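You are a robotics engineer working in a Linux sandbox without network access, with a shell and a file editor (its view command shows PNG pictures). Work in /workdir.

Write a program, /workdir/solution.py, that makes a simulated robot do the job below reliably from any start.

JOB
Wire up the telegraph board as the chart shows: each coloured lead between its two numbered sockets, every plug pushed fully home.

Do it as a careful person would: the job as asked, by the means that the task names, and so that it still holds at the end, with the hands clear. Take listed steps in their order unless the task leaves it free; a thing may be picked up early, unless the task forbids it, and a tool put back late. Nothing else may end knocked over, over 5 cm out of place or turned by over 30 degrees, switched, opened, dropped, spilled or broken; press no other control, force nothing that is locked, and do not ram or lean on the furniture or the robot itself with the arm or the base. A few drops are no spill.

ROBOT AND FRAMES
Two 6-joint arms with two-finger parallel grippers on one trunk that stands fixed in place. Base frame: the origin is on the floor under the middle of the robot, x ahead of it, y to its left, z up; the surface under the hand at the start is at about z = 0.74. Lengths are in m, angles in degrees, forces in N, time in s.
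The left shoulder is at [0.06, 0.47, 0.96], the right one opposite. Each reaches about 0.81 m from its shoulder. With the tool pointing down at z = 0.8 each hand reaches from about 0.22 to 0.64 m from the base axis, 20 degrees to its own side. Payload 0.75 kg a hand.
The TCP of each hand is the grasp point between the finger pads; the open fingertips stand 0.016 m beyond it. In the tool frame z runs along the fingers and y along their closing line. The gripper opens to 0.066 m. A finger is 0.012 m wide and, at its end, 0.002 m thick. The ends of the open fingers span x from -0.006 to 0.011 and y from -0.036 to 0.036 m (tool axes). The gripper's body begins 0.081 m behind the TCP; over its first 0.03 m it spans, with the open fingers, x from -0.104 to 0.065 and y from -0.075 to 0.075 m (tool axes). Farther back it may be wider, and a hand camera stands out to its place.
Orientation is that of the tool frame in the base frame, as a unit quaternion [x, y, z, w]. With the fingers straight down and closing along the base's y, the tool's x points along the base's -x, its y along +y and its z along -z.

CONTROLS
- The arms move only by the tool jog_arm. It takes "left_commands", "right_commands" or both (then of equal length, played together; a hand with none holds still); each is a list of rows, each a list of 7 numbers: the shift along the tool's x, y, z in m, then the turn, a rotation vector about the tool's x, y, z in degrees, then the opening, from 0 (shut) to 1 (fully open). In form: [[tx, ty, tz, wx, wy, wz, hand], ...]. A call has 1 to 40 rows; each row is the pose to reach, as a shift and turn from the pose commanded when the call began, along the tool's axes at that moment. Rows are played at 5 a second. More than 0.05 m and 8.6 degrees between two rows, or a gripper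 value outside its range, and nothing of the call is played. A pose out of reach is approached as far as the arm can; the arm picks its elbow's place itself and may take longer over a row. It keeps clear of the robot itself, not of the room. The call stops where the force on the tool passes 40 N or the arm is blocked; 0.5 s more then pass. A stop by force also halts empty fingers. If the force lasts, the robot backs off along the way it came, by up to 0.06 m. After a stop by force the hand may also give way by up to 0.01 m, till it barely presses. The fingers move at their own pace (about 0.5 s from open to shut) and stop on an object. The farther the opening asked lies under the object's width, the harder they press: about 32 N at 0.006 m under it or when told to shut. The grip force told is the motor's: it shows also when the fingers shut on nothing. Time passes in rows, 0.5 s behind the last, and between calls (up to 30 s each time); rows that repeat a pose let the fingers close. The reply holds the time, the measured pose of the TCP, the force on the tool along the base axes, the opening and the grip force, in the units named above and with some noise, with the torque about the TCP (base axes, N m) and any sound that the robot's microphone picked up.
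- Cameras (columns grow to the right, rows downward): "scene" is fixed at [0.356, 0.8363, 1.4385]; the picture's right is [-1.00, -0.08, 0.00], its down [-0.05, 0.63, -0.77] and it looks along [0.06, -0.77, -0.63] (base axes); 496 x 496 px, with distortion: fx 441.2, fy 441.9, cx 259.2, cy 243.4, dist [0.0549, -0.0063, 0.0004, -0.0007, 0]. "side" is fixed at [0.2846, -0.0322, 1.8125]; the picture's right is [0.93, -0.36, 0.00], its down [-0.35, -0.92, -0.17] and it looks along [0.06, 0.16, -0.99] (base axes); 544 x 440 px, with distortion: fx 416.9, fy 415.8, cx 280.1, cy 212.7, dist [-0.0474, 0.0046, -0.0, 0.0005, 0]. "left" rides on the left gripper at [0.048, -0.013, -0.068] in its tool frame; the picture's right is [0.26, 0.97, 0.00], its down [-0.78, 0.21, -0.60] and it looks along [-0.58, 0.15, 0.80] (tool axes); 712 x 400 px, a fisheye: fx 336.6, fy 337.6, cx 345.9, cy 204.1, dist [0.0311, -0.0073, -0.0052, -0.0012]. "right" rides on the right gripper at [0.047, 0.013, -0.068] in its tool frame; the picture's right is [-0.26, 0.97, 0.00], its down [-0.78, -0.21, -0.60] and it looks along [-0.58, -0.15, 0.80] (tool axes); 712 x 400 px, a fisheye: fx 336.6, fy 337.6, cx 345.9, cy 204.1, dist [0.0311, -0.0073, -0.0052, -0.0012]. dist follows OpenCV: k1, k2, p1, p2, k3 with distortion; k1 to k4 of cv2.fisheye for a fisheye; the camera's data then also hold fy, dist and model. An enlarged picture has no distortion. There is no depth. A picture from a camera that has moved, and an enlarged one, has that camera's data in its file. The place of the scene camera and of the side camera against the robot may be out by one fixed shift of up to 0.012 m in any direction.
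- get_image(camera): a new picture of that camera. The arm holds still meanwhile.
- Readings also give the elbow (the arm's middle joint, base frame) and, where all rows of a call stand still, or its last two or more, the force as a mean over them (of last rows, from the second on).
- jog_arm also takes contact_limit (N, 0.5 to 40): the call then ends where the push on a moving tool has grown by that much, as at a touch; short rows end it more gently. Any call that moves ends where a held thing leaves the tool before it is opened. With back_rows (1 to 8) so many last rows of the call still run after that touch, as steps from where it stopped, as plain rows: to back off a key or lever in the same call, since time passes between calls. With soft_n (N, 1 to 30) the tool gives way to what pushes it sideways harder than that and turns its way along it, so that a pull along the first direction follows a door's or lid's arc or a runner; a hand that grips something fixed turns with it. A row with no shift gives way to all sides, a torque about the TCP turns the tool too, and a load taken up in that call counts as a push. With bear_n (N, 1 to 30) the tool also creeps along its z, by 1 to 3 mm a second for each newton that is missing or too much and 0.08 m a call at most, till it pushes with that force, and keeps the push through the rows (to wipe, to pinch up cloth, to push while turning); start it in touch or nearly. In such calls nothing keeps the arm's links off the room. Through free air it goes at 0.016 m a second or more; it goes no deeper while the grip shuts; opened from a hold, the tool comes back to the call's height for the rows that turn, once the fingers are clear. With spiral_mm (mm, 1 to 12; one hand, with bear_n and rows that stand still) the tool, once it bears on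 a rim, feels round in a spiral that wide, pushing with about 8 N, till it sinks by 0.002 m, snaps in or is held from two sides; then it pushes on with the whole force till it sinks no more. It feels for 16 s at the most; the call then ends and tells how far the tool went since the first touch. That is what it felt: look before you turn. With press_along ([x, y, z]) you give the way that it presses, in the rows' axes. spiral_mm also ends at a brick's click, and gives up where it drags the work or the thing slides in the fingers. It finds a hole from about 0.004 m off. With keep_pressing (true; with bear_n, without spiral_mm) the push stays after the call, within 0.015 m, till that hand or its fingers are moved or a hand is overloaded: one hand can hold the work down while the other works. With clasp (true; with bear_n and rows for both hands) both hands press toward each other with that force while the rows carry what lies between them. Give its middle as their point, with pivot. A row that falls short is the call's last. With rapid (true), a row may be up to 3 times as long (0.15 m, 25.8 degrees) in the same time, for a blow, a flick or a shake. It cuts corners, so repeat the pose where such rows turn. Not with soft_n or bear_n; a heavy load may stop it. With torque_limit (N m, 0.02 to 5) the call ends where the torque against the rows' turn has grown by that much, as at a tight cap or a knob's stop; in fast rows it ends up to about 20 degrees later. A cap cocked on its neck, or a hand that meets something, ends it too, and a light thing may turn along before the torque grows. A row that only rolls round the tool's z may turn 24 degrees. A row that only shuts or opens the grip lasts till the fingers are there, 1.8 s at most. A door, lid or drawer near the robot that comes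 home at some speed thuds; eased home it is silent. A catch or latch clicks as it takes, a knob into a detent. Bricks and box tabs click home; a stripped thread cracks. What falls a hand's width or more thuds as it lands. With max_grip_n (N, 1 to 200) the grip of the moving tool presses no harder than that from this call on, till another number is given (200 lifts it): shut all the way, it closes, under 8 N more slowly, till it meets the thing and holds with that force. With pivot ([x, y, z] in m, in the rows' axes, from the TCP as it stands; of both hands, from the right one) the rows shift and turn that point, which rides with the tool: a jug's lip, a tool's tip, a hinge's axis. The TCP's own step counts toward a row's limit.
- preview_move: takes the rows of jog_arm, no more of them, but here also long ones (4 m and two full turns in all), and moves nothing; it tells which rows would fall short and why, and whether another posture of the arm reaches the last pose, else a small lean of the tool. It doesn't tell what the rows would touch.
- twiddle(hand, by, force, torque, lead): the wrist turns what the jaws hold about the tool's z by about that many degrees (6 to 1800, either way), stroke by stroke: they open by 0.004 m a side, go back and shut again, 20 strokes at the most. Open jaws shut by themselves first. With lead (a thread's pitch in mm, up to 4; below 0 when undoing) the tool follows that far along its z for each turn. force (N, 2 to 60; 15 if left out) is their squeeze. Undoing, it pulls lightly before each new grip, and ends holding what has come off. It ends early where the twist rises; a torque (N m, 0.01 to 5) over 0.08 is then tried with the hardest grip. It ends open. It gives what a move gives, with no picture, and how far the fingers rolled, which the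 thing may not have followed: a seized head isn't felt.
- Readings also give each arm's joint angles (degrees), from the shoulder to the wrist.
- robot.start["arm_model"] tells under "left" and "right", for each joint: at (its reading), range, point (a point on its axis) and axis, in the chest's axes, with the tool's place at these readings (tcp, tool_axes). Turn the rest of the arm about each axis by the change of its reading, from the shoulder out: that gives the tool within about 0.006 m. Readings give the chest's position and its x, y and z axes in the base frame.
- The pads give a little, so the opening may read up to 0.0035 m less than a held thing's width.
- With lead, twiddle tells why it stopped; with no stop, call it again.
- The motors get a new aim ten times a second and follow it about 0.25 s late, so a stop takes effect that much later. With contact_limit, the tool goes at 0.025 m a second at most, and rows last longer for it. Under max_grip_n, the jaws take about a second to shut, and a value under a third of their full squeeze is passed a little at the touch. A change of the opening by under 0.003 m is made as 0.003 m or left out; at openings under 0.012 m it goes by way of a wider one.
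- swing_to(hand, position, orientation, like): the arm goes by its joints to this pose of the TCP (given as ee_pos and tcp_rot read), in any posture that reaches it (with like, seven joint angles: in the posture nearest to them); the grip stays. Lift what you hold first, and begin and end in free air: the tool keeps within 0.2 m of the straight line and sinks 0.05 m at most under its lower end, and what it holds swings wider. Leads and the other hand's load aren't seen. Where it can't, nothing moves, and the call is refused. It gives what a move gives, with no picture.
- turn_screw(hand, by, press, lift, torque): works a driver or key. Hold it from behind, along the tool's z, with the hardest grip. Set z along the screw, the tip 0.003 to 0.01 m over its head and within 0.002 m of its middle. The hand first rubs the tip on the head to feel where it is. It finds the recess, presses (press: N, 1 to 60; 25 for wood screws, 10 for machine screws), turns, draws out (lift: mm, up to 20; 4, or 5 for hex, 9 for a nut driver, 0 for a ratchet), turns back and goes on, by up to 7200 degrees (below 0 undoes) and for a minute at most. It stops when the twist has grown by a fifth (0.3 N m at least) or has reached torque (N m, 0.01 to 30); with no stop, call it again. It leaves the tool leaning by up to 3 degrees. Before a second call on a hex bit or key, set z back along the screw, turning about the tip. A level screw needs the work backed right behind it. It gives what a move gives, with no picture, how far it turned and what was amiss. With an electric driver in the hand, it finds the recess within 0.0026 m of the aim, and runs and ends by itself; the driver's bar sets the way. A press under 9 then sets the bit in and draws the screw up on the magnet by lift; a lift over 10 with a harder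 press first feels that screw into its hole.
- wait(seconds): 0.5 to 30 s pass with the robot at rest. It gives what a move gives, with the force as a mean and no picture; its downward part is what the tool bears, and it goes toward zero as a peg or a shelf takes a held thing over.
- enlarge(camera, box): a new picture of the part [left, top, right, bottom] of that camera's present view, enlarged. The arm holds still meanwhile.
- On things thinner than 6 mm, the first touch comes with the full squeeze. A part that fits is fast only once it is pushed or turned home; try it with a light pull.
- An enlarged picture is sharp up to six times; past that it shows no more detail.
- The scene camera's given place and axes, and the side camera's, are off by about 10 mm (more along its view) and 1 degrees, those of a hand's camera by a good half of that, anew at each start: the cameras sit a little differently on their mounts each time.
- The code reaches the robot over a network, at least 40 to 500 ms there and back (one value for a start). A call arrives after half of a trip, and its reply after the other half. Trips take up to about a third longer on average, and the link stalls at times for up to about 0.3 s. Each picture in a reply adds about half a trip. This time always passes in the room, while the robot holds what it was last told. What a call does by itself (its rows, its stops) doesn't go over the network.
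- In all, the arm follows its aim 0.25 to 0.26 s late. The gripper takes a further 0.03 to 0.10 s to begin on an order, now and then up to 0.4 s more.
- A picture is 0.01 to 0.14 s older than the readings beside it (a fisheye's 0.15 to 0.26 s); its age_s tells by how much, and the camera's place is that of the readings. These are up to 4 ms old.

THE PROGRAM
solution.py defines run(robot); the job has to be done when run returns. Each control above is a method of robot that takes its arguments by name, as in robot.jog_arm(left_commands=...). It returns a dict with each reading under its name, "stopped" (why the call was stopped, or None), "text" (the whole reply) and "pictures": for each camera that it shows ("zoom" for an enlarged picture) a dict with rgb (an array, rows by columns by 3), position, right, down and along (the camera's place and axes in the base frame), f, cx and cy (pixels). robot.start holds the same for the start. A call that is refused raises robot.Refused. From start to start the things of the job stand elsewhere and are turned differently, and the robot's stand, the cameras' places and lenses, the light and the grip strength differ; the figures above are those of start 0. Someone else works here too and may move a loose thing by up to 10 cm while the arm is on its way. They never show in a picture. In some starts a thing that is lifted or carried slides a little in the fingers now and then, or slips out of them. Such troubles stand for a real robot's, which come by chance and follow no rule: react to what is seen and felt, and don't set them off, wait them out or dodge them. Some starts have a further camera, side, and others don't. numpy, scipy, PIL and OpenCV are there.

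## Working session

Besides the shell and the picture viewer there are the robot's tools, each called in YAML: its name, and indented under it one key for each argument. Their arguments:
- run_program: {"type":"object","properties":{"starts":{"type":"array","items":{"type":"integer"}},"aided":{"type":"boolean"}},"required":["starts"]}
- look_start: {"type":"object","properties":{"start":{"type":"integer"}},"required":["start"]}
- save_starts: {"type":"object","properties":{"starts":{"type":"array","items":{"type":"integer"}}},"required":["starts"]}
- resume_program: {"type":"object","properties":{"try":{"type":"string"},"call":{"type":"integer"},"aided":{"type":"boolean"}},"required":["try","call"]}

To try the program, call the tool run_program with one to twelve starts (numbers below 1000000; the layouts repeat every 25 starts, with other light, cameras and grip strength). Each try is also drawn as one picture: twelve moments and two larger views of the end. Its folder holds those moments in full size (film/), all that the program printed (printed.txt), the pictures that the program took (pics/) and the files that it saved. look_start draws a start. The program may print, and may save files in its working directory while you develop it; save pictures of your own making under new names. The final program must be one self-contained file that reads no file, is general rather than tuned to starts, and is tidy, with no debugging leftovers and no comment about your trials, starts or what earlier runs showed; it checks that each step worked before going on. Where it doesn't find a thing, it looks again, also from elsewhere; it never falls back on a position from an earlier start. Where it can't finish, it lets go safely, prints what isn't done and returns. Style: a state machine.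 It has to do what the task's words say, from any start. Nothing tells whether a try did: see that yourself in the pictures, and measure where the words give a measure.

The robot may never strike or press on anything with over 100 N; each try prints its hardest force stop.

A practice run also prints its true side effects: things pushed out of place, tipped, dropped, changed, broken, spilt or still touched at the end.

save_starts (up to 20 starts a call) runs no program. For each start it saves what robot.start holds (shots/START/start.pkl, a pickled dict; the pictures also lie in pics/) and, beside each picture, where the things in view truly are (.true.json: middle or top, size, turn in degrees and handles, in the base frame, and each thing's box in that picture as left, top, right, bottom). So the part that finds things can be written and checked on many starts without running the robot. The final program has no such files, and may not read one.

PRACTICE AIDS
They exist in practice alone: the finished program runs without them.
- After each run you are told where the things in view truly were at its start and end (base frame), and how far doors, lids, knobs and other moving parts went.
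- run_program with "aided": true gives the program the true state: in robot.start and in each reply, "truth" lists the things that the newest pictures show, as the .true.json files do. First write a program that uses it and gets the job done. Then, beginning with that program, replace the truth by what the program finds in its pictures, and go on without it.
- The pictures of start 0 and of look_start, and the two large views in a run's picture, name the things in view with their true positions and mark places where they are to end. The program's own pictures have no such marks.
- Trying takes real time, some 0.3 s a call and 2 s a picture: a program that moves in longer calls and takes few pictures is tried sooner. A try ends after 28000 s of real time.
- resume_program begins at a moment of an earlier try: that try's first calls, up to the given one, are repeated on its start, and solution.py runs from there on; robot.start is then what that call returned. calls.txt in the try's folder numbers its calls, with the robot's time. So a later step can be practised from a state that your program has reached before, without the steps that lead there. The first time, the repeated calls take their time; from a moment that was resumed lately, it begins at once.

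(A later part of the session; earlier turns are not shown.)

View /workdir/v/s.png

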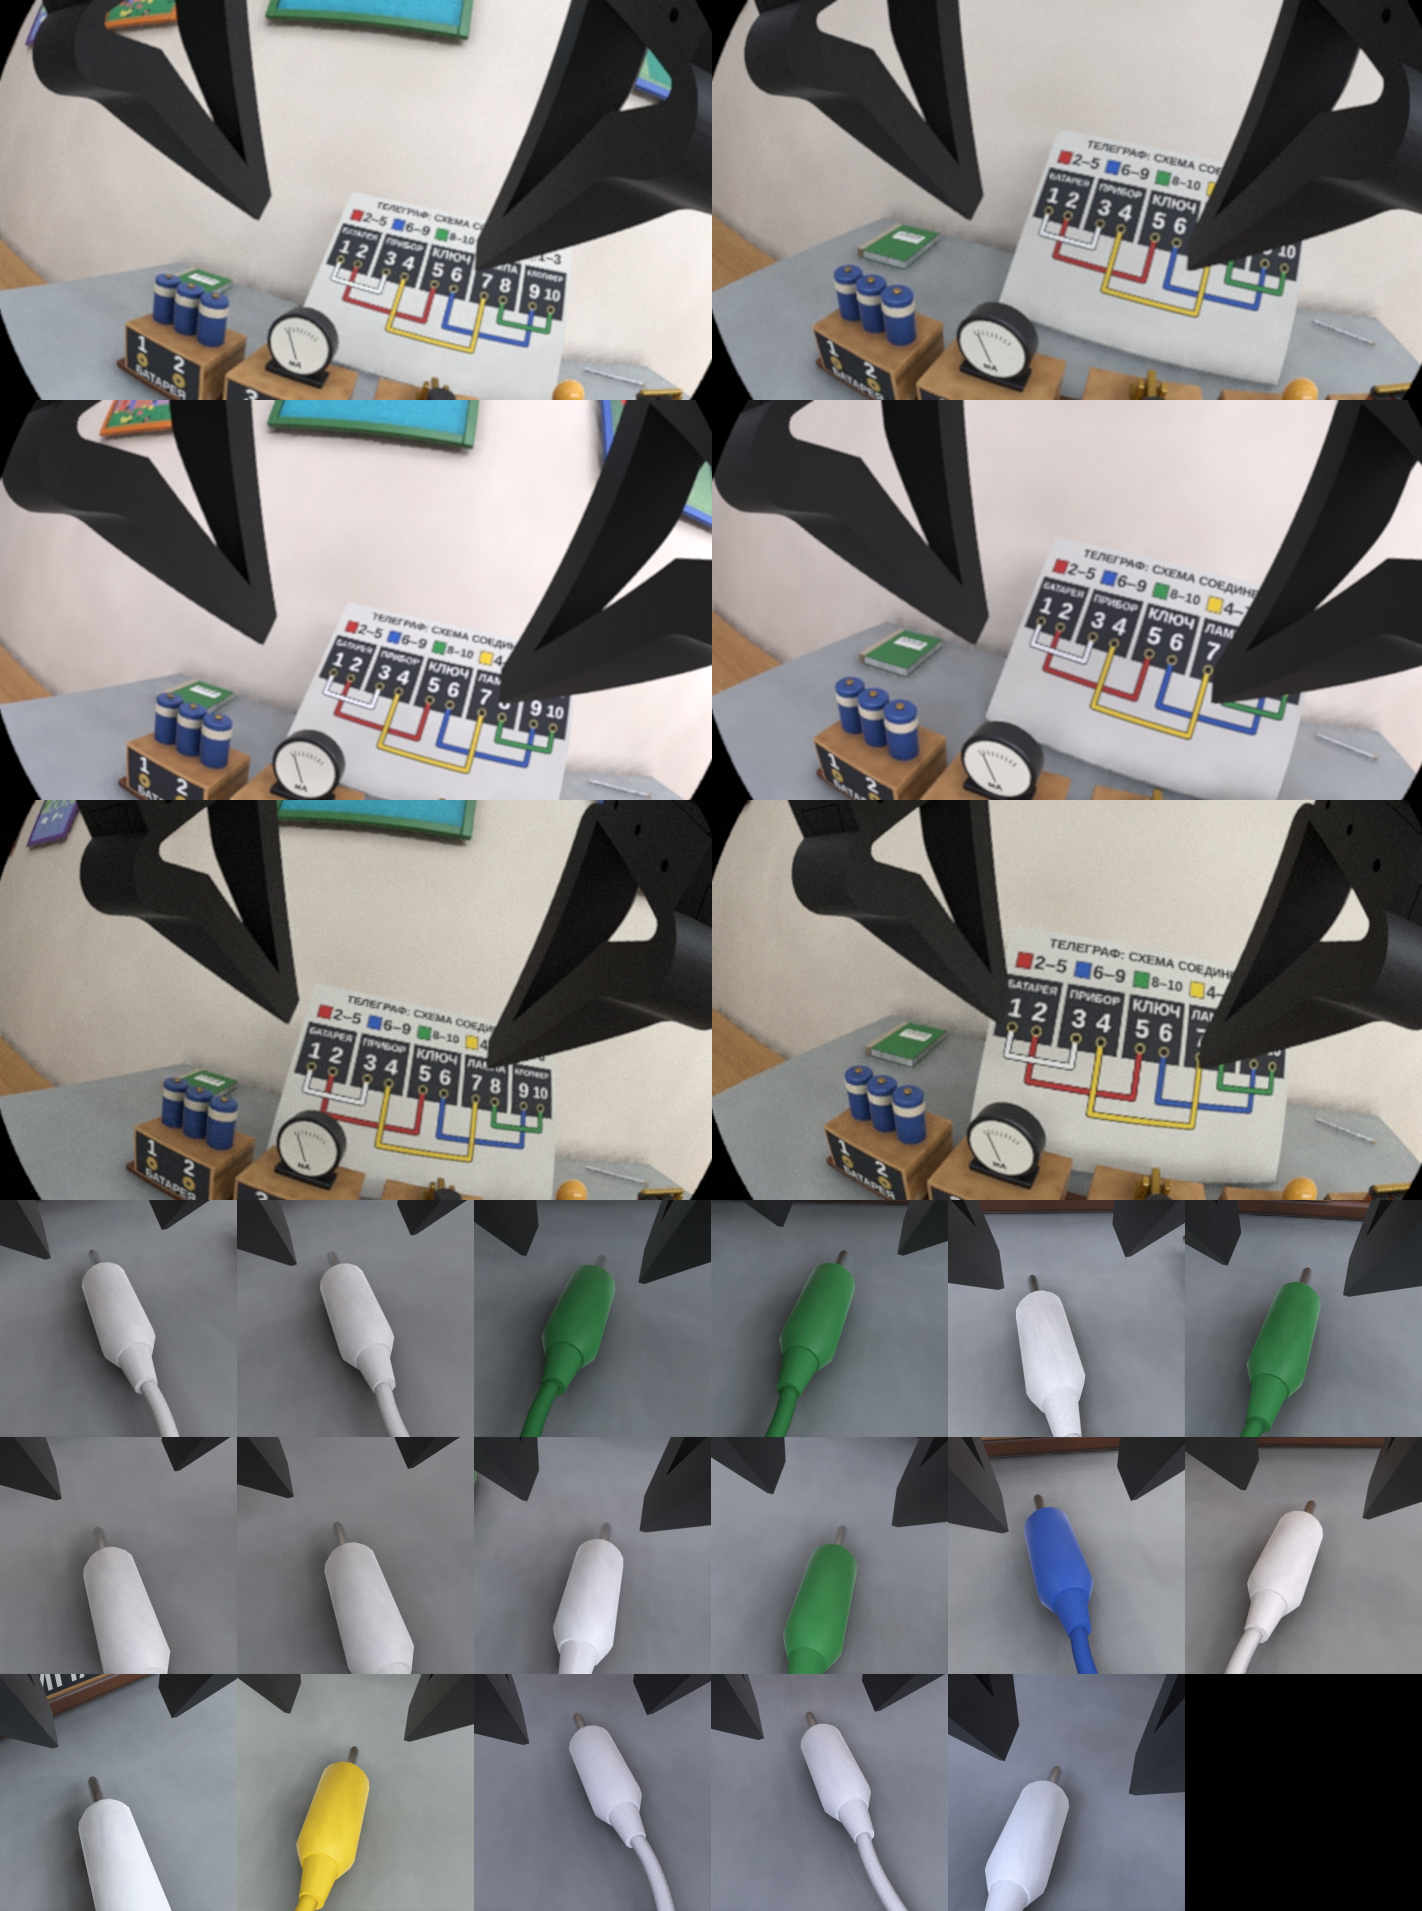

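```bash
cd /workdir && ls && wc -l src/*.py && cat src/a_core.py src/b_arm.py
```

```text
base.py
data.py
e1.py
e2.py
e3.py
e4.py
kin0.py
mk.sh
mont.py
pics
plot.py
runs
sheet.py
shots
solution.py
src
st.py
start0
t1.py
t10.py
t11.py
t12.py
t13.py
t14.py
t15.py
t2.py
t3.py
t4.py
t5.py
t6.py
t7.py
t8.py
t9.py
v
vis0.py
  173 src/a_core.py
  206 src/b_arm.py
  128 src/c_board.py
  100 src/d_plug.py
   54 src/x_exp.py
   27 src/y_dev.py
   27 src/z_dev.py
  715 total
"""Wire up the telegraph board as its chart shows.

Both arms first calibrate themselves on the board's sockets. The chart is then read, and the
plugs are found, picked up, measured in the fingers and pushed home one by one. A plug that only
the other arm can reach is first laid down between the two. Every step is checked in a picture.

Lengths are in metres; angles are in degrees, except joint angles, which are in radians.
"""
import itertools

import cv2
import numpy as np
from scipy import ndimage
from scipy.optimize import least_squares
from scipy.spatial.transform import Rotation

HANDS = ("left", "right")
UP = np.array([0.0, 0.0, 1.0])
TABLE_Z = 0.74
FULL_OPENING = 0.066
FINGER_MIDDLE, FINGER_END = 0.0037, 0.0155  # along the tool's x and z


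class Trouble(Exception):
    """A step did not work out; the state machine decides what follows."""


# ---------------------------------------------------------------- geometry

def unit(v):
    v = np.asarray(v, float)
    return v / np.linalg.norm(v, axis=-1, keepdims=True)


def spin(vector):
    """Rotation matrix of a rotation vector in radians."""
    return cv2.Rodrigues(np.asarray(vector, float))[0]


def spin_of(matrix):
    return Rotation.from_matrix(matrix).as_rotvec()


def about(axis, degrees):
    return spin(unit(axis) * np.radians(degrees))


def level(heading):
    """Horizontal unit vector with this heading."""
    return np.array([np.cos(np.radians(heading)), np.sin(np.radians(heading)), 0.0])


def heading_of(v):
    return np.degrees(np.arctan2(v[1], v[0]))


def angle_between(a, b):
    return np.degrees(np.arccos(np.clip(unit(a) @ unit(b), -1, 1)))


def turn_about(axis, a, b):
    """The turn about an axis, in radians, that takes a to b's side of it."""
    a, b = a - axis * (axis @ a), b - axis * (axis @ b)
    return np.arctan2(axis @ np.cross(a, b), a @ b)


def attitude(heading, tilt, lean=0.0):
    """Tool axes: fingers down, tipped forward by tilt, tipped to the left by lean, then turned."""
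    down = np.diag([-1.0, 1.0, -1.0])
    return about(UP, heading) @ about([1, 0, 0], lean) @ about([0, 1, 0], -tilt) @ down


class Pose:
    """A rigid frame: origin p and axes R (as columns)."""

    def __init__(self, p, R):
        self.p, self.R = np.array(p, float), np.array(R, float)

    def __matmul__(self, other):
        return Pose(self.p + self.R @ other.p, self.R @ other.R)

    def inverse(self):
        return Pose(-self.R.T @ self.p, self.R.T)

    def outward(self, points):
        return np.asarray(points) @ self.R.T + self.p

    def inward(self, points):
        return (np.asarray(points) - self.p) @ self.R

    def shifted(self, shift):
        return Pose(self.p + shift, self.R)

    def toward(self, other, part):
        return Pose(self.p + part * (other.p - self.p),
                    self.R @ spin(part * spin_of(self.R.T @ other.R)))


# ---------------------------------------------------------------- pictures

class Lens:
    """Projection of a fisheye picture or of an enlarged, undistorted one."""

    def __init__(self, data):
        self.focal = np.array([data["f"], data.get("fy", data["f"])])
        self.centre = np.array([data["cx"], data["cy"]])
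        self.k = np.array(data["dist"]) if data.get("model") == "fisheye" else None
        self.size = np.array(data["rgb"].shape[1::-1])

    def stretch(self, angle):
        a2, k = angle * angle, self.k
        return 1 + a2 * (k[0] + a2 * (k[1] + a2 * (k[2] + a2 * k[3])))

    def project(self, points):
        if self.k is None:
            scale = 1 / np.maximum(points[..., 2], 1e-4)
        else:
            r = np.hypot(points[..., 0], points[..., 1]) + 1e-12
            angle = np.minimum(np.arctan2(r, points[..., 2]), 1.35)
            scale = angle * self.stretch(angle) / r
        return points[..., :2] * scale[..., None] * self.focal + self.centre

    def rays(self, pixels):
        xy = (np.asarray(pixels, float) - self.centre) / self.focal
        if self.k is None:
            return unit(np.concatenate([xy, np.ones_like(xy[..., :1])], -1))
        r = np.linalg.norm(xy, axis=-1, keepdims=True) + 1e-12
        angle = r
        for _ in range(10):
            angle = r / self.stretch(angle)
        return np.concatenate([xy / r * np.sin(angle), np.cos(angle)], -1)

    def shows(self, pixels, margin=2):
        inside = np.all((pixels >= margin) & (pixels <= self.size - 1 - margin), axis=-1)
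        if self.k is not None:
            inside &= np.linalg.norm((pixels - self.centre) / self.focal, axis=-1) < 1.06
        return inside


class View:
    """A hand camera's picture, with the arm's state when it was taken."""

    def __init__(self, arm, data):
        self.arm, self.lens, self.rgb = arm, Lens(data), data["rgb"].astype(np.float32)
        u, _, vt = np.linalg.svd(np.stack([data["right"], data["down"], data["along"]], 1))
        self.q = arm.solve(Pose(data["position"], u @ vt) @ arm.nominal_mount.inverse(), arm.q)
        self.width = arm.width
        self.update()

    def update(self):
        self.tool = self.arm.forward(self.q + self.arm.offsets)
        self.camera = self.tool @ self.arm.mount

    def project(self, points):
        return self.lens.project(self.camera.inward(points))

    def rays(self, pixels):
        return self.lens.rays(pixels) @ self.camera.R.T

    def hidden(self, points):
        """Whether a finger lies between the camera and these points, or nearly."""
        eye, points = self.arm.mount.p, self.tool.inward(points)
        line = eye + np.linspace(0.25, 1, 76)[:, None] * (points - eye)[..., None, :]
        x, y, z = line[..., 0], np.abs(line[..., 1]) - self.width / 2, FINGER_END - line[..., 2]
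        return ((z > -0.001) & (np.abs(x - FINGER_MIDDLE) < 0.0075 + 0.27 * z)
                & (y > 0.0008) & (y < 0.004 + 0.7 * z)).any(-1)

    def sample(self, pixels, image=None):
        """Values at a two-dimensional array of pixels."""
        image = self.rgb if image is None else image
        pixels = pixels.astype(np.float32)
        return cv2.remap(image, pixels[..., 0], pixels[..., 1], cv2.INTER_LINEAR,
                         borderMode=cv2.BORDER_REPLICATE)


# ---------------------------------------------------------------- arms

class Link:
    """The connection to the robot, with the newest value of each reading."""

    def __init__(self, robot):
        self.robot, self.readings = robot, dict(robot.start)

    def call(self, name, **arguments):
        try:
            reply = getattr(self.robot, name)(**arguments)
        except self.robot.Refused as refusal:
            raise Trouble(f"{name} was refused: {refusal}")
        self.readings.update(reply)
        return reply


class Arm:
    """One arm. Poses are true ones: the readings corrected by the calibrated joint offsets."""

    JOINTS = [0, 1, 3, 4, 5, 6]
    SLACK = np.radians([0.1, 0.6, 0.4, 0, 0, 0])  # half of each large joint's dead band

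    def __init__(self, link, hand):
        self.link, self.hand = link, hand
        self.side = 1.0 if hand == "left" else -1.0
        start = link.robot.start
        model = start["arm_model"][hand]
        chest = Pose(start["chest position"], np.transpose(start["chest axes"]))
        self.axes = unit(np.array(model["axis"])[self.JOINTS]) @ chest.R.T
        self.points = chest.outward(np.array(model["point"])[self.JOINTS])
        self.rest = np.radians(model["at"])[self.JOINTS]
        self.limits = np.radians(model["range"])[self.JOINTS]
        u, _, vt = np.linalg.svd(np.transpose(model["tool_axes"]))
        self.rest_tool = chest @ Pose(model["tcp"], u @ vt)
        picture = start["pictures"][hand]
        u, _, vt = np.linalg.svd(np.stack([picture[k] for k in ("right", "down", "along")], 1))
        self.nominal_mount = self.rest_tool.inverse() @ Pose(picture["position"], u @ vt)
        self.lens = Lens(picture)
        self.mount = self.nominal_mount
        self.offsets = np.zeros(6)
        self.q = self.rest.copy()
        self.lead = np.zeros(6)  # how far each joint's command is ahead of the joint
        self.slack = self.SLACK.copy()
        self.opening = min(1.0, self.width / FULL_OPENING)

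    # kinematics

    def chain(self, q):
        """The tool's pose, and each joint's axis and a point on it."""
        frame, axes, points = Pose(np.zeros(3), np.eye(3)), [], []
        for axis, point, turn in zip(self.axes, self.points, q - self.rest):
            axes.append(frame.R @ axis)
            points.append(frame.outward(point))
            R = spin(axis * turn)
            frame = frame @ Pose(point - R @ point, R)
        return frame @ self.rest_tool, np.array(axes), np.array(points)

    def forward(self, q):
        return self.chain(q)[0]

    def jacobian(self, q):
        tool, axes, points = self.chain(q)
        return tool, np.vstack([np.cross(axes, tool.p - points).T, axes.T])

    def solve(self, pose, q):
        """Joint angles for a pose, from a nearby posture on."""
        for _ in range(40):
            tool, J = self.jacobian(q)
            miss = np.r_[pose.p - tool.p, spin_of(pose.R @ tool.R.T)]
            if np.abs(miss).max() < 1e-6:
                break
            step = np.linalg.solve(J.T @ J + 1e-6 * np.eye(6), J.T @ miss)
            q = q + step * min(1.0, 0.3 / np.abs(step).max())
        return q

    def posture(self, pose):
        """Joint angles for a pose, elbow up and wrist bent down, and the reach left to spare."""
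        shoulder, elbow, wrist = self.points[[1, 2, 4]]
        upper, fore = np.linalg.norm(elbow - shoulder), np.linalg.norm(wrist - elbow)

        def triangle(centre):
            v = centre - shoulder
            d = np.linalg.norm(v)
            bend, lift = np.arccos(np.clip([(d * d - upper ** 2 - fore ** 2) / (2 * upper * fore),
                                            (d * d + upper ** 2 - fore ** 2) / (2 * upper * d)], -1, 1))
            return v, bend, lift + np.arcsin(v[2] / d)

        v0, bend0, lift0 = triangle(wrist)
        v, bend, lift = triangle(pose.outward(self.rest_tool.inward(wrist)))
        turns = [turn_about(self.axes[0], v0, v), lift0 - lift, bend - bend0]
        R = spin(self.axes[0] * turns[0]) @ spin(self.axes[1] * turns[1]) @ spin(self.axes[2] * turns[2])
        z0, z = self.rest_tool.R[:, 2], R.T @ pose.R[:, 2]
        turns += [turn_about(self.axes[3], z0, z),
                  np.radians(angle_between(wrist - elbow, z) - angle_between(wrist - elbow, z0))]
        R = R @ spin(self.axes[3] * turns[3]) @ spin(self.axes[4] * turns[4])
        turns.append(turn_about(self.axes[5], self.rest_tool.R[:, 0], R.T @ pose.R[:, 0]))
        distance = np.linalg.norm(v)
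        return (self.rest + turns + np.pi) % (2 * np.pi) - np.pi, min(upper + fore - distance, distance - 0.2)

    def ease(self, pose):
        """How well the arm can take a pose: 1 with room on all sides, 0 at a limit, below 0 not at all."""
        q, spare = self.posture(pose)
        q = q - self.offsets
        room = np.degrees(np.minimum(q - self.limits[:, 0], self.limits[:, 1] - q)).min()
        return min(1.0, (spare - 0.008) / 0.04, (room - 6) / 10, (np.degrees(q[4]) - 10) / 12,
                   (115 - abs(np.degrees(q[3]))) / 20)

    # readings

    def reading(self, name):
        return self.link.readings[f"{self.hand}_{name}"]

    @property
    def width(self):
        return self.reading("width")

    @property
    def pose(self):
        return self.forward(self.q + self.offsets)

    def read_joints(self):
        read = Pose(self.reading("ee_pos"), Rotation.from_quat(self.reading("tcp_rot")).as_matrix())
        self.q = self.solve(read, np.radians(self.reading("joint angles"))[self.JOINTS])

    def look(self):
        return View(self, self.link.call("get_image", camera=self.hand)["pictures"][self.hand])

    def look_closely(self, point, span):
        """An enlarged picture of about span metres around a point."""
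        seen = (self.pose @ self.mount).inward(point)
        half = np.clip(0.5 * span / np.linalg.norm(seen) * self.lens.focal[0], 50, 150)
        middle = np.clip(self.lens.project(seen), half, self.lens.size - half)
        box = [int(v) for v in np.r_[middle - half, middle + half]]
        return View(self, self.link.call("enlarge", camera=self.hand, box=box)["pictures"]["zoom"])

    # motion

    def play(self, commands, pause=0, **options):
        """Command these joint angles one after the other. Raises Trouble if the arm is stopped."""
        before, start = self.q, self.forward(self.q + self.lead)
        path = [self.forward(q) for q in commands]
        path += path[-1:] * pause
        while path:
            part, path = path[:40], path[40:]
            rows = [[*map(float, start.inward(pose.p)),
                     *map(float, np.degrees(spin_of(start.R.T @ pose.R))), self.opening] for pose in part]
            reply = self.link.call("jog_arm", **{f"{self.hand}_commands": rows}, **options)
            self.read_joints()
            if reply["stopped"] or "out of reach" in reply["text"]:
                self.lead = np.zeros(6)
                raise Trouble(f"the {self.hand} arm did not get there: {reply['stopped'] or 'out of reach'}")
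            start = part[-1]
        self.lead = commands[-1] - self.q

    def move(self, *poses, step=0.035, pause=0, **options):
        """Go through these poses in free air, on straight lines where the wrist allows it."""
        q, here, commands = self.q + self.offsets, self.pose, []
        for pose in poses:
            if self.ease(pose) < -0.1:
                raise Trouble(f"a pose is out of the {self.hand} arm's reach")
            goal = self.posture(pose)[0]
            count = int(max(np.linalg.norm(pose.p - here.p) / step, np.degrees(np.abs(goal - q).max()) / 9,
                            np.degrees(np.linalg.norm(spin_of(here.R.T @ pose.R))) / 6)) + 1
            parts = np.arange(1, count + 1) / count
            path = [self.posture(here.toward(pose, part))[0] for part in parts]
            if (np.abs(np.diff([q] + path, axis=0)).max() > np.radians(16)
                    or min(p[4] for p in path) < np.radians(8)):
                parts = np.arange(1, 2 * count + 1) / (2 * count)
                path = [self.posture(Pose(here.toward(pose, part).p, self.forward(q + part * (goal - q)).R))[0]
                        for part in parts]
            for point in path:
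                way = np.sign(point - q) * (np.abs(point - q) > np.radians(0.1))
                commands.append(point - self.offsets + np.where(way == 0, self.lead, way * self.slack))
                q = point
            here = pose
        self.play(commands, pause, **options)
        self.lead = np.clip(self.lead, -self.slack, self.slack)

    def nudge(self, shift):
        """A small shift of the TCP by the three large joints, whose slack is taken up and learnt."""
        J = self.jacobian(self.q + self.offsets)[1][:3, :3]
        turn = np.r_[np.linalg.solve(J.T @ J + 4e-4 * np.eye(3), J.T @ shift), 0, 0, 0]
        turn[:3] *= np.abs(turn[:3]) * np.linalg.norm(J, axis=0) > 0.0002
        way, before = np.sign(turn), self.q
        lead = np.where(way * self.lead >= 0.8 * self.slack, self.lead, 0.8 * way * self.slack)
        self.play([self.q + turn + np.where(way == 0, self.lead, lead)])
        moved = way * (self.q - before) > np.radians(0.06)
        self.slack = np.where(moved, np.clip(0.7 * self.slack + 0.3 * way * self.lead, 0, 2 * self.SLACK), self.slack)
        self.lead = np.where(moved, way * self.slack, self.lead)
        self.lead[3:] = 0

    def settle(self, point, goal, within=0.0005, tries=8):
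        """Bring a point that rides with the tool to a goal; returns what is left of the way."""
        for _ in range(tries):
            miss = goal - self.pose.outward(point)
            if np.linalg.norm(miss) <= within:
                break
            self.nudge(miss)
        return goal - self.pose.outward(point)

    def set_fingers(self, width, **options):
        self.opening = float(np.clip(width / FULL_OPENING, 0, 1))
        self.play([self.q + self.lead], pause=2, **options)
```

```bash
cd /workdir && cat src/c_board.py src/d_plug.py
```

```text
# ---------------------------------------------------------------- board and calibration

SOCKET_ROW = np.array([(2 - k // 2) * 0.135 + (0.5 - k % 2) * 0.052 for k in range(10)])
SOCKET_HEIGHT = 0.0375
RING_RADIUS, HOLE_RADIUS = 0.0079, 0.003


def find_rings(view, face, reach):
    """Brass rings within reach of the socket row, as (y, z) on the plane of the board's face."""
    cell = 0.0005
    ys = np.arange(SOCKET_ROW[-1] - 2 * reach - 0.012, SOCKET_ROW[0] + 2 * reach + 0.012, cell)
    zs = np.arange(-reach - 0.012, reach + 0.012, cell)
    Y, Z = np.meshgrid(ys, zs)
    pixels = view.project(face.outward(np.stack([0 * Y, Y, Z], -1)))
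    flat = view.sample(pixels)
    yellow = 0.5 * (flat[..., 0] + flat[..., 1]) - flat[..., 2]
    bright = flat.mean(-1)
    half = 22
    r = np.hypot(*np.mgrid[-half:half + 1, -half:half + 1]) * cell
    ring = cv2.GaussianBlur(((r < RING_RADIUS) & (r > HOLE_RADIUS)).astype(np.float32), (0, 0), 1.5)
    score = cv2.matchTemplate(yellow, ring, cv2.TM_CCOEFF_NORMED)
    peaks = (score > 0.8) & (score == cv2.dilate(score, np.ones((15, 15))))
    rings = []
    for i, j in np.argwhere(peaks[1:-1, 1:-1]) + 1:
        patch = np.s_[i:i + 2 * half + 1, j:j + 2 * half + 1]
        brass, plate = ring > 0.8, (r > RING_RADIUS + 0.0015) & (r < RING_RADIUS + 0.003)
        if (not view.lens.shows(pixels[patch][r < RING_RADIUS + 0.001], 1).all()
                or np.median(bright[patch][plate]) > 0.7 * np.median(bright[patch][brass])
                or np.median(yellow[patch][brass]) < 0.2 * np.median(bright[patch][brass])):
            continue
        across, upright = score[i, j - 1:j + 2], score[i - 1:i + 2, j]
        dy, dz = [0.5 * (s[0] - s[2]) / (s[0] - 2 * s[1] + s[2] - 1e-9) for s in (across, upright)]
        rings.append((ys[j + half] + dy * cell, zs[i + half] + dz * cell, score[i, j]))
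    return np.array(rings).reshape(-1, 3)


def number_row(rings):
    """Number the rings of a picture that shows the board from end to end: {socket: ring}."""
    best = {}
    order = np.argsort(-rings[:, 0])
    for a, b, c in itertools.combinations(order, 3):
        (ya, za, _), (yc, zc, _) = rings[a], rings[c]
        if not 0.35 < ya - yc < 0.85:
            continue
        in_line = np.abs(rings[:, 1] - za - (rings[:, 0] - ya) * (zc - za) / (yc - ya)) < 0.004
        if not in_line[b]:
            continue
        for sockets in itertools.product((0, 1), range(3, 7), (8, 9)):
            s, y = SOCKET_ROW[list(sockets)], rings[[a, b, c], 0]
            scale, shift, slant = np.linalg.solve(np.stack([s, np.ones(3), -s * y], 1), y)
            if abs(slant) > 0.9:
                continue
            gaps = np.abs(((scale * SOCKET_ROW + shift) / (1 + slant * SOCKET_ROW))[:, None] - rings[:, 0])
            gaps[:, ~in_line] = 1
            found = {k: gaps[k].argmin() for k in range(10) if gaps[k].min() < 0.003}
            if len(found) > len(best):
                best = found
    return best if len(best) >= 7 else {}


class Board:
    """The board's face, and the arms' calibration, fitted to every sighting of the sockets.

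    The face's x points into the sockets, its y along their row, and its origin is the row's middle.
    """

    ARM_SPREAD = np.r_[np.radians([0.8, 0.5, 0.5, 2.5, 1.5, 2.5]), [0.006] * 3, np.radians([0.4] * 3)]
    SPREAD = np.r_[0.1, 0.1, 0.001, 0.3, ARM_SPREAD, ARM_SPREAD]

    def __init__(self, arms):
        self.arms = arms
        self.expected = np.r_[0.56, 0.1, TABLE_Z + SOCKET_HEIGHT, 0.0, np.zeros(24)]
        self.sightings = []
        self.fingertips = {}
        self.adopt(self.expected)

    def adopt(self, values):
        self.values = values
        self.face = Pose(values[:3], spin(UP * values[3]))
        self.heading = np.degrees(values[3])
        self.table = values[2] - SOCKET_HEIGHT
        for arm, own in zip(self.arms, values[4:].reshape(2, 12)):
            arm.offsets = own[:6]
            arm.mount = Pose(arm.nominal_mount.p + own[6:9], spin(own[9:]) @ arm.nominal_mount.R)

    def socket(self, index):
        return self.face.outward([0, SOCKET_ROW[index], 0])

    def knows(self, arm):
        return any(seen_by is arm for seen_by, *_ in self.sightings)

    def note(self, view, reach=0.015, skip=()):
        """Keep the sockets that a picture shows; returns their number."""
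        first = not self.knows(view.arm)
        rings = find_rings(view, self.face, 0.09 if first else reach)
        if first:
            found = number_row(rings)
        else:
            gaps = np.hypot(SOCKET_ROW[:, None] - rings[:, 0], rings[:, 1])
            found = {k: gaps[k].argmin() for k in range(10)
                     if k not in skip and len(rings) and gaps[k].min() < reach}
        if found:
            points = self.face.outward([[0, *rings[i, :2]] for i in found.values()])
            self.sightings.append((view.arm, view.q, list(found), unit(view.camera.inward(points))))
        return len(found)

    def misses(self, values):
        """Angles between where things were seen and where they should be, in thousandths of a radian."""
        self.adopt(values)
        sockets = self.face.outward(SOCKET_ROW[:, None] * [0, 1, 0])
        parts = [unit((arm.forward(q + arm.offsets) @ arm.mount).inward(sockets[numbers])) - rays
                 for arm, q, numbers, rays in self.sightings]
        parts += [0.5 * (unit(arm.mount.inward(corners)) - rays)
                  for arm, (corners, rays) in self.fingertips.items()]
        return 1000 * np.concatenate(parts).ravel()

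    def fit(self):
        """Refit everything; returns the typical miss."""
        weights = np.ones_like(self.misses(self.values))
        for _ in range(3):
            values = least_squares(
                lambda v: np.r_[weights * self.misses(v), 0.6 * (v - self.expected) / self.SPREAD],
                self.values, x_scale=self.SPREAD, max_nfev=6).x
            misses = np.linalg.norm(self.misses(values).reshape(-1, 3), axis=1)
            weights = np.repeat(1 / np.sqrt(1 + (misses / 1.5) ** 2), 3)
        return np.median(misses)


# ---------------------------------------------------------------- plugs

# A plug's frame has its origin in the middle of the body's front face and its x along the pin.
PLUG_RADIUS, PIN_LENGTH = 0.0067, 0.0133
PLUG_PROFILE = [(0.0, 0.005), (-0.0024, PLUG_RADIUS), (-0.0268, PLUG_RADIUS), (-0.0308, 0.0043)]
PLUG_MIDDLE = np.array([-0.015, 0.0, 0.0])
PIN_TIP = np.array([PIN_LENGTH, 0.0, 0.0])
PLUG_SKIN = np.array([(s, r * np.cos(a), r * np.sin(a)) for s, r in PLUG_PROFILE
                      for a in np.linspace(0, 2 * np.pi, 64, endpoint=False)])
TINTS = {"red": (0.66, 0.18, 0.16), "yellow": (0.51, 0.40, 0.09), "green": (0.20, 0.55, 0.25),
         "blue": (0.19, 0.28, 0.53), "white": (0.35, 0.33, 0.32)}


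def plug_frame(front, axis):
    x = unit(axis)
    y = unit(np.cross(UP, x) + [0, 1e-9, 0])
    return Pose(front, np.stack([x, y, np.cross(x, y)], 1))


def likeness(rgb, colour, grey):
    """From 0 to 1, how much colours look like a lead's; grey is the table's colour."""
    ratio = rgb / grey
    tint = (ratio + 0.04) / (ratio.sum(-1, keepdims=True) + 0.12) - 1 / 3
    strength = np.linalg.norm(tint, axis=-1)
    if colour == "white":
        return np.clip((0.09 - strength) / 0.03, 0, 1) * np.clip((ratio.mean(-1) - 0.45) / 0.25, 0, 1)
    own = np.array(TINTS[colour]) - 1 / 3
    along = tint @ unit(own)
    return (np.clip((along / np.linalg.norm(own) - 0.2) / 0.4, 0, 1)
            * np.clip((along / (strength + 1e-6) - 0.88) / 0.07, 0, 1))


def outline(view, plug):
    """Points on the body's outline in the plug's frame, with their pixels and outward normals."""
    pixels = view.project(plug.outward(PLUG_SKIN))
    hull = cv2.convexHull(pixels.astype(np.float32), returnPoints=False)[:, 0]
    points, normals = [], []
    for a, b in zip(hull, np.roll(hull, -1)):
        count = int(np.linalg.norm(PLUG_SKIN[b] - PLUG_SKIN[a]) / 0.0009) + 1
        dx, dy = unit(pixels[b] - pixels[a])
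        normal = np.array([dy, -dx]) * np.sign(np.array([dy, -dx]) @ (pixels[a] - pixels.mean(0)))
        for part in (np.arange(count) + 0.5) / count:
            points.append(PLUG_SKIN[a] + part * (PLUG_SKIN[b] - PLUG_SKIN[a]))
            normals.append(normal)
    points = np.array(points)
    return points, view.project(plug.outward(points)), np.array(normals)


def find_edges(view, plug, colour, reach):
    """For each point of the outline, the best edge within reach: points, normals, pixels, weights."""
    points, pixels, normals = outline(view, plug)
    middle = plug.outward(PLUG_MIDDLE)
    aside = unit(np.cross(middle - view.camera.p, view.camera.R[:, 0]))
    scale = np.linalg.norm(view.project(middle + 0.001 * aside) - view.project(middle)) / 0.001
    count = int(max(reach * scale, 1.5) * 2)
    steps = np.arange(-count - 6, count + 7) * 0.5
    tangents = normals[:, ::-1] * [1, -1]
    lines = pixels[:, None] + steps[None, :, None] * normals[:, None]
    colours = np.mean([view.sample(lines + k * tangents[:, None]) for k in (-1, 0, 1)], 0)
    like = likeness(colours, colour, view.arm.grey)
    contrast = np.linalg.norm(colours[:, 8:-4] - colours[:, 4:-8], axis=-1)
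    if colour == "white":
        worth = np.minimum(contrast, 12 + 0.15 * contrast) * like[:, :-12]
    else:
        worth = np.minimum(contrast, 25 + 0.15 * contrast) * like[:, :-12] * (1 - 0.9 * like[:, 12:])
    peak = np.zeros_like(worth, bool)
    peak[:, 1:-1] = (contrast[:, 1:-1] >= contrast[:, :-2]) & (contrast[:, 1:-1] > contrast[:, 2:])
    best = np.clip((worth * peak * (1 - 0.3 * np.linspace(-1, 1, worth.shape[1]) ** 2)).argmax(1), 1, 2 * count - 1)
    rows = np.arange(len(best))
    a, b, c = (contrast[rows, best + k] for k in (-1, 0, 1))
    offset = steps[best + 6] + 0.5 * np.clip(0.5 * (a - c) / (a - 2 * b + c - 1e-6), -0.5, 0.5)
    usable = view.lens.shows(pixels, 4) & ~view.hidden(plug.outward(points))
    weights = np.clip((worth * peak)[rows, best] / 12 - 0.25, 0, 1) * usable
    return points, normals / scale, pixels + offset[:, None] * normals, weights, usable


def fit_plug(views, plug, colour, prior, reaches=(0.003, 0.002, 0.001, 0.0006)):
    """Fit a plug to its outline in the views. Returns it, and the share of the outline that agrees."""
    def changed(v):
        return plug @ Pose(v[:3] + PLUG_MIDDLE - spin([0, *v[3:]]) @ PLUG_MIDDLE, spin([0, *v[3:]]))

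    def gaps(pose):
        return np.concatenate([((view.project(pose.outward(points)) - pixels) * normals).sum(1)
                               for view, (points, normals, pixels, *_) in zip(views, edges)])

    for reach in reaches:
        edges = [find_edges(view, plug, colour, reach) for view in views]
        strength, usable = (np.concatenate([e[k] for e in edges]) for k in (3, 4))
        weights, v = strength, np.zeros(5)
        for _ in range(3):
            v = least_squares(
                lambda v: np.r_[weights * gaps(changed(v)) / 0.0005, prior(changed(v)),
                                v / [0.01, 0.01, 0.01, 0.5, 0.5]],
                v, x_scale=[0.001, 0.001, 0.001, 0.05, 0.05], max_nfev=3).x
            weights = strength / np.sqrt(1 + (gaps(changed(v)) / (0.2 * reach)) ** 2) ** 1.5
        plug = changed(v)
    agree = (np.abs(gaps(plug)) < 0.6 * reaches[-1]) & (strength > 0.2)
    return plug, agree.sum() / max(usable.sum(), 0.4 * len(usable))
```

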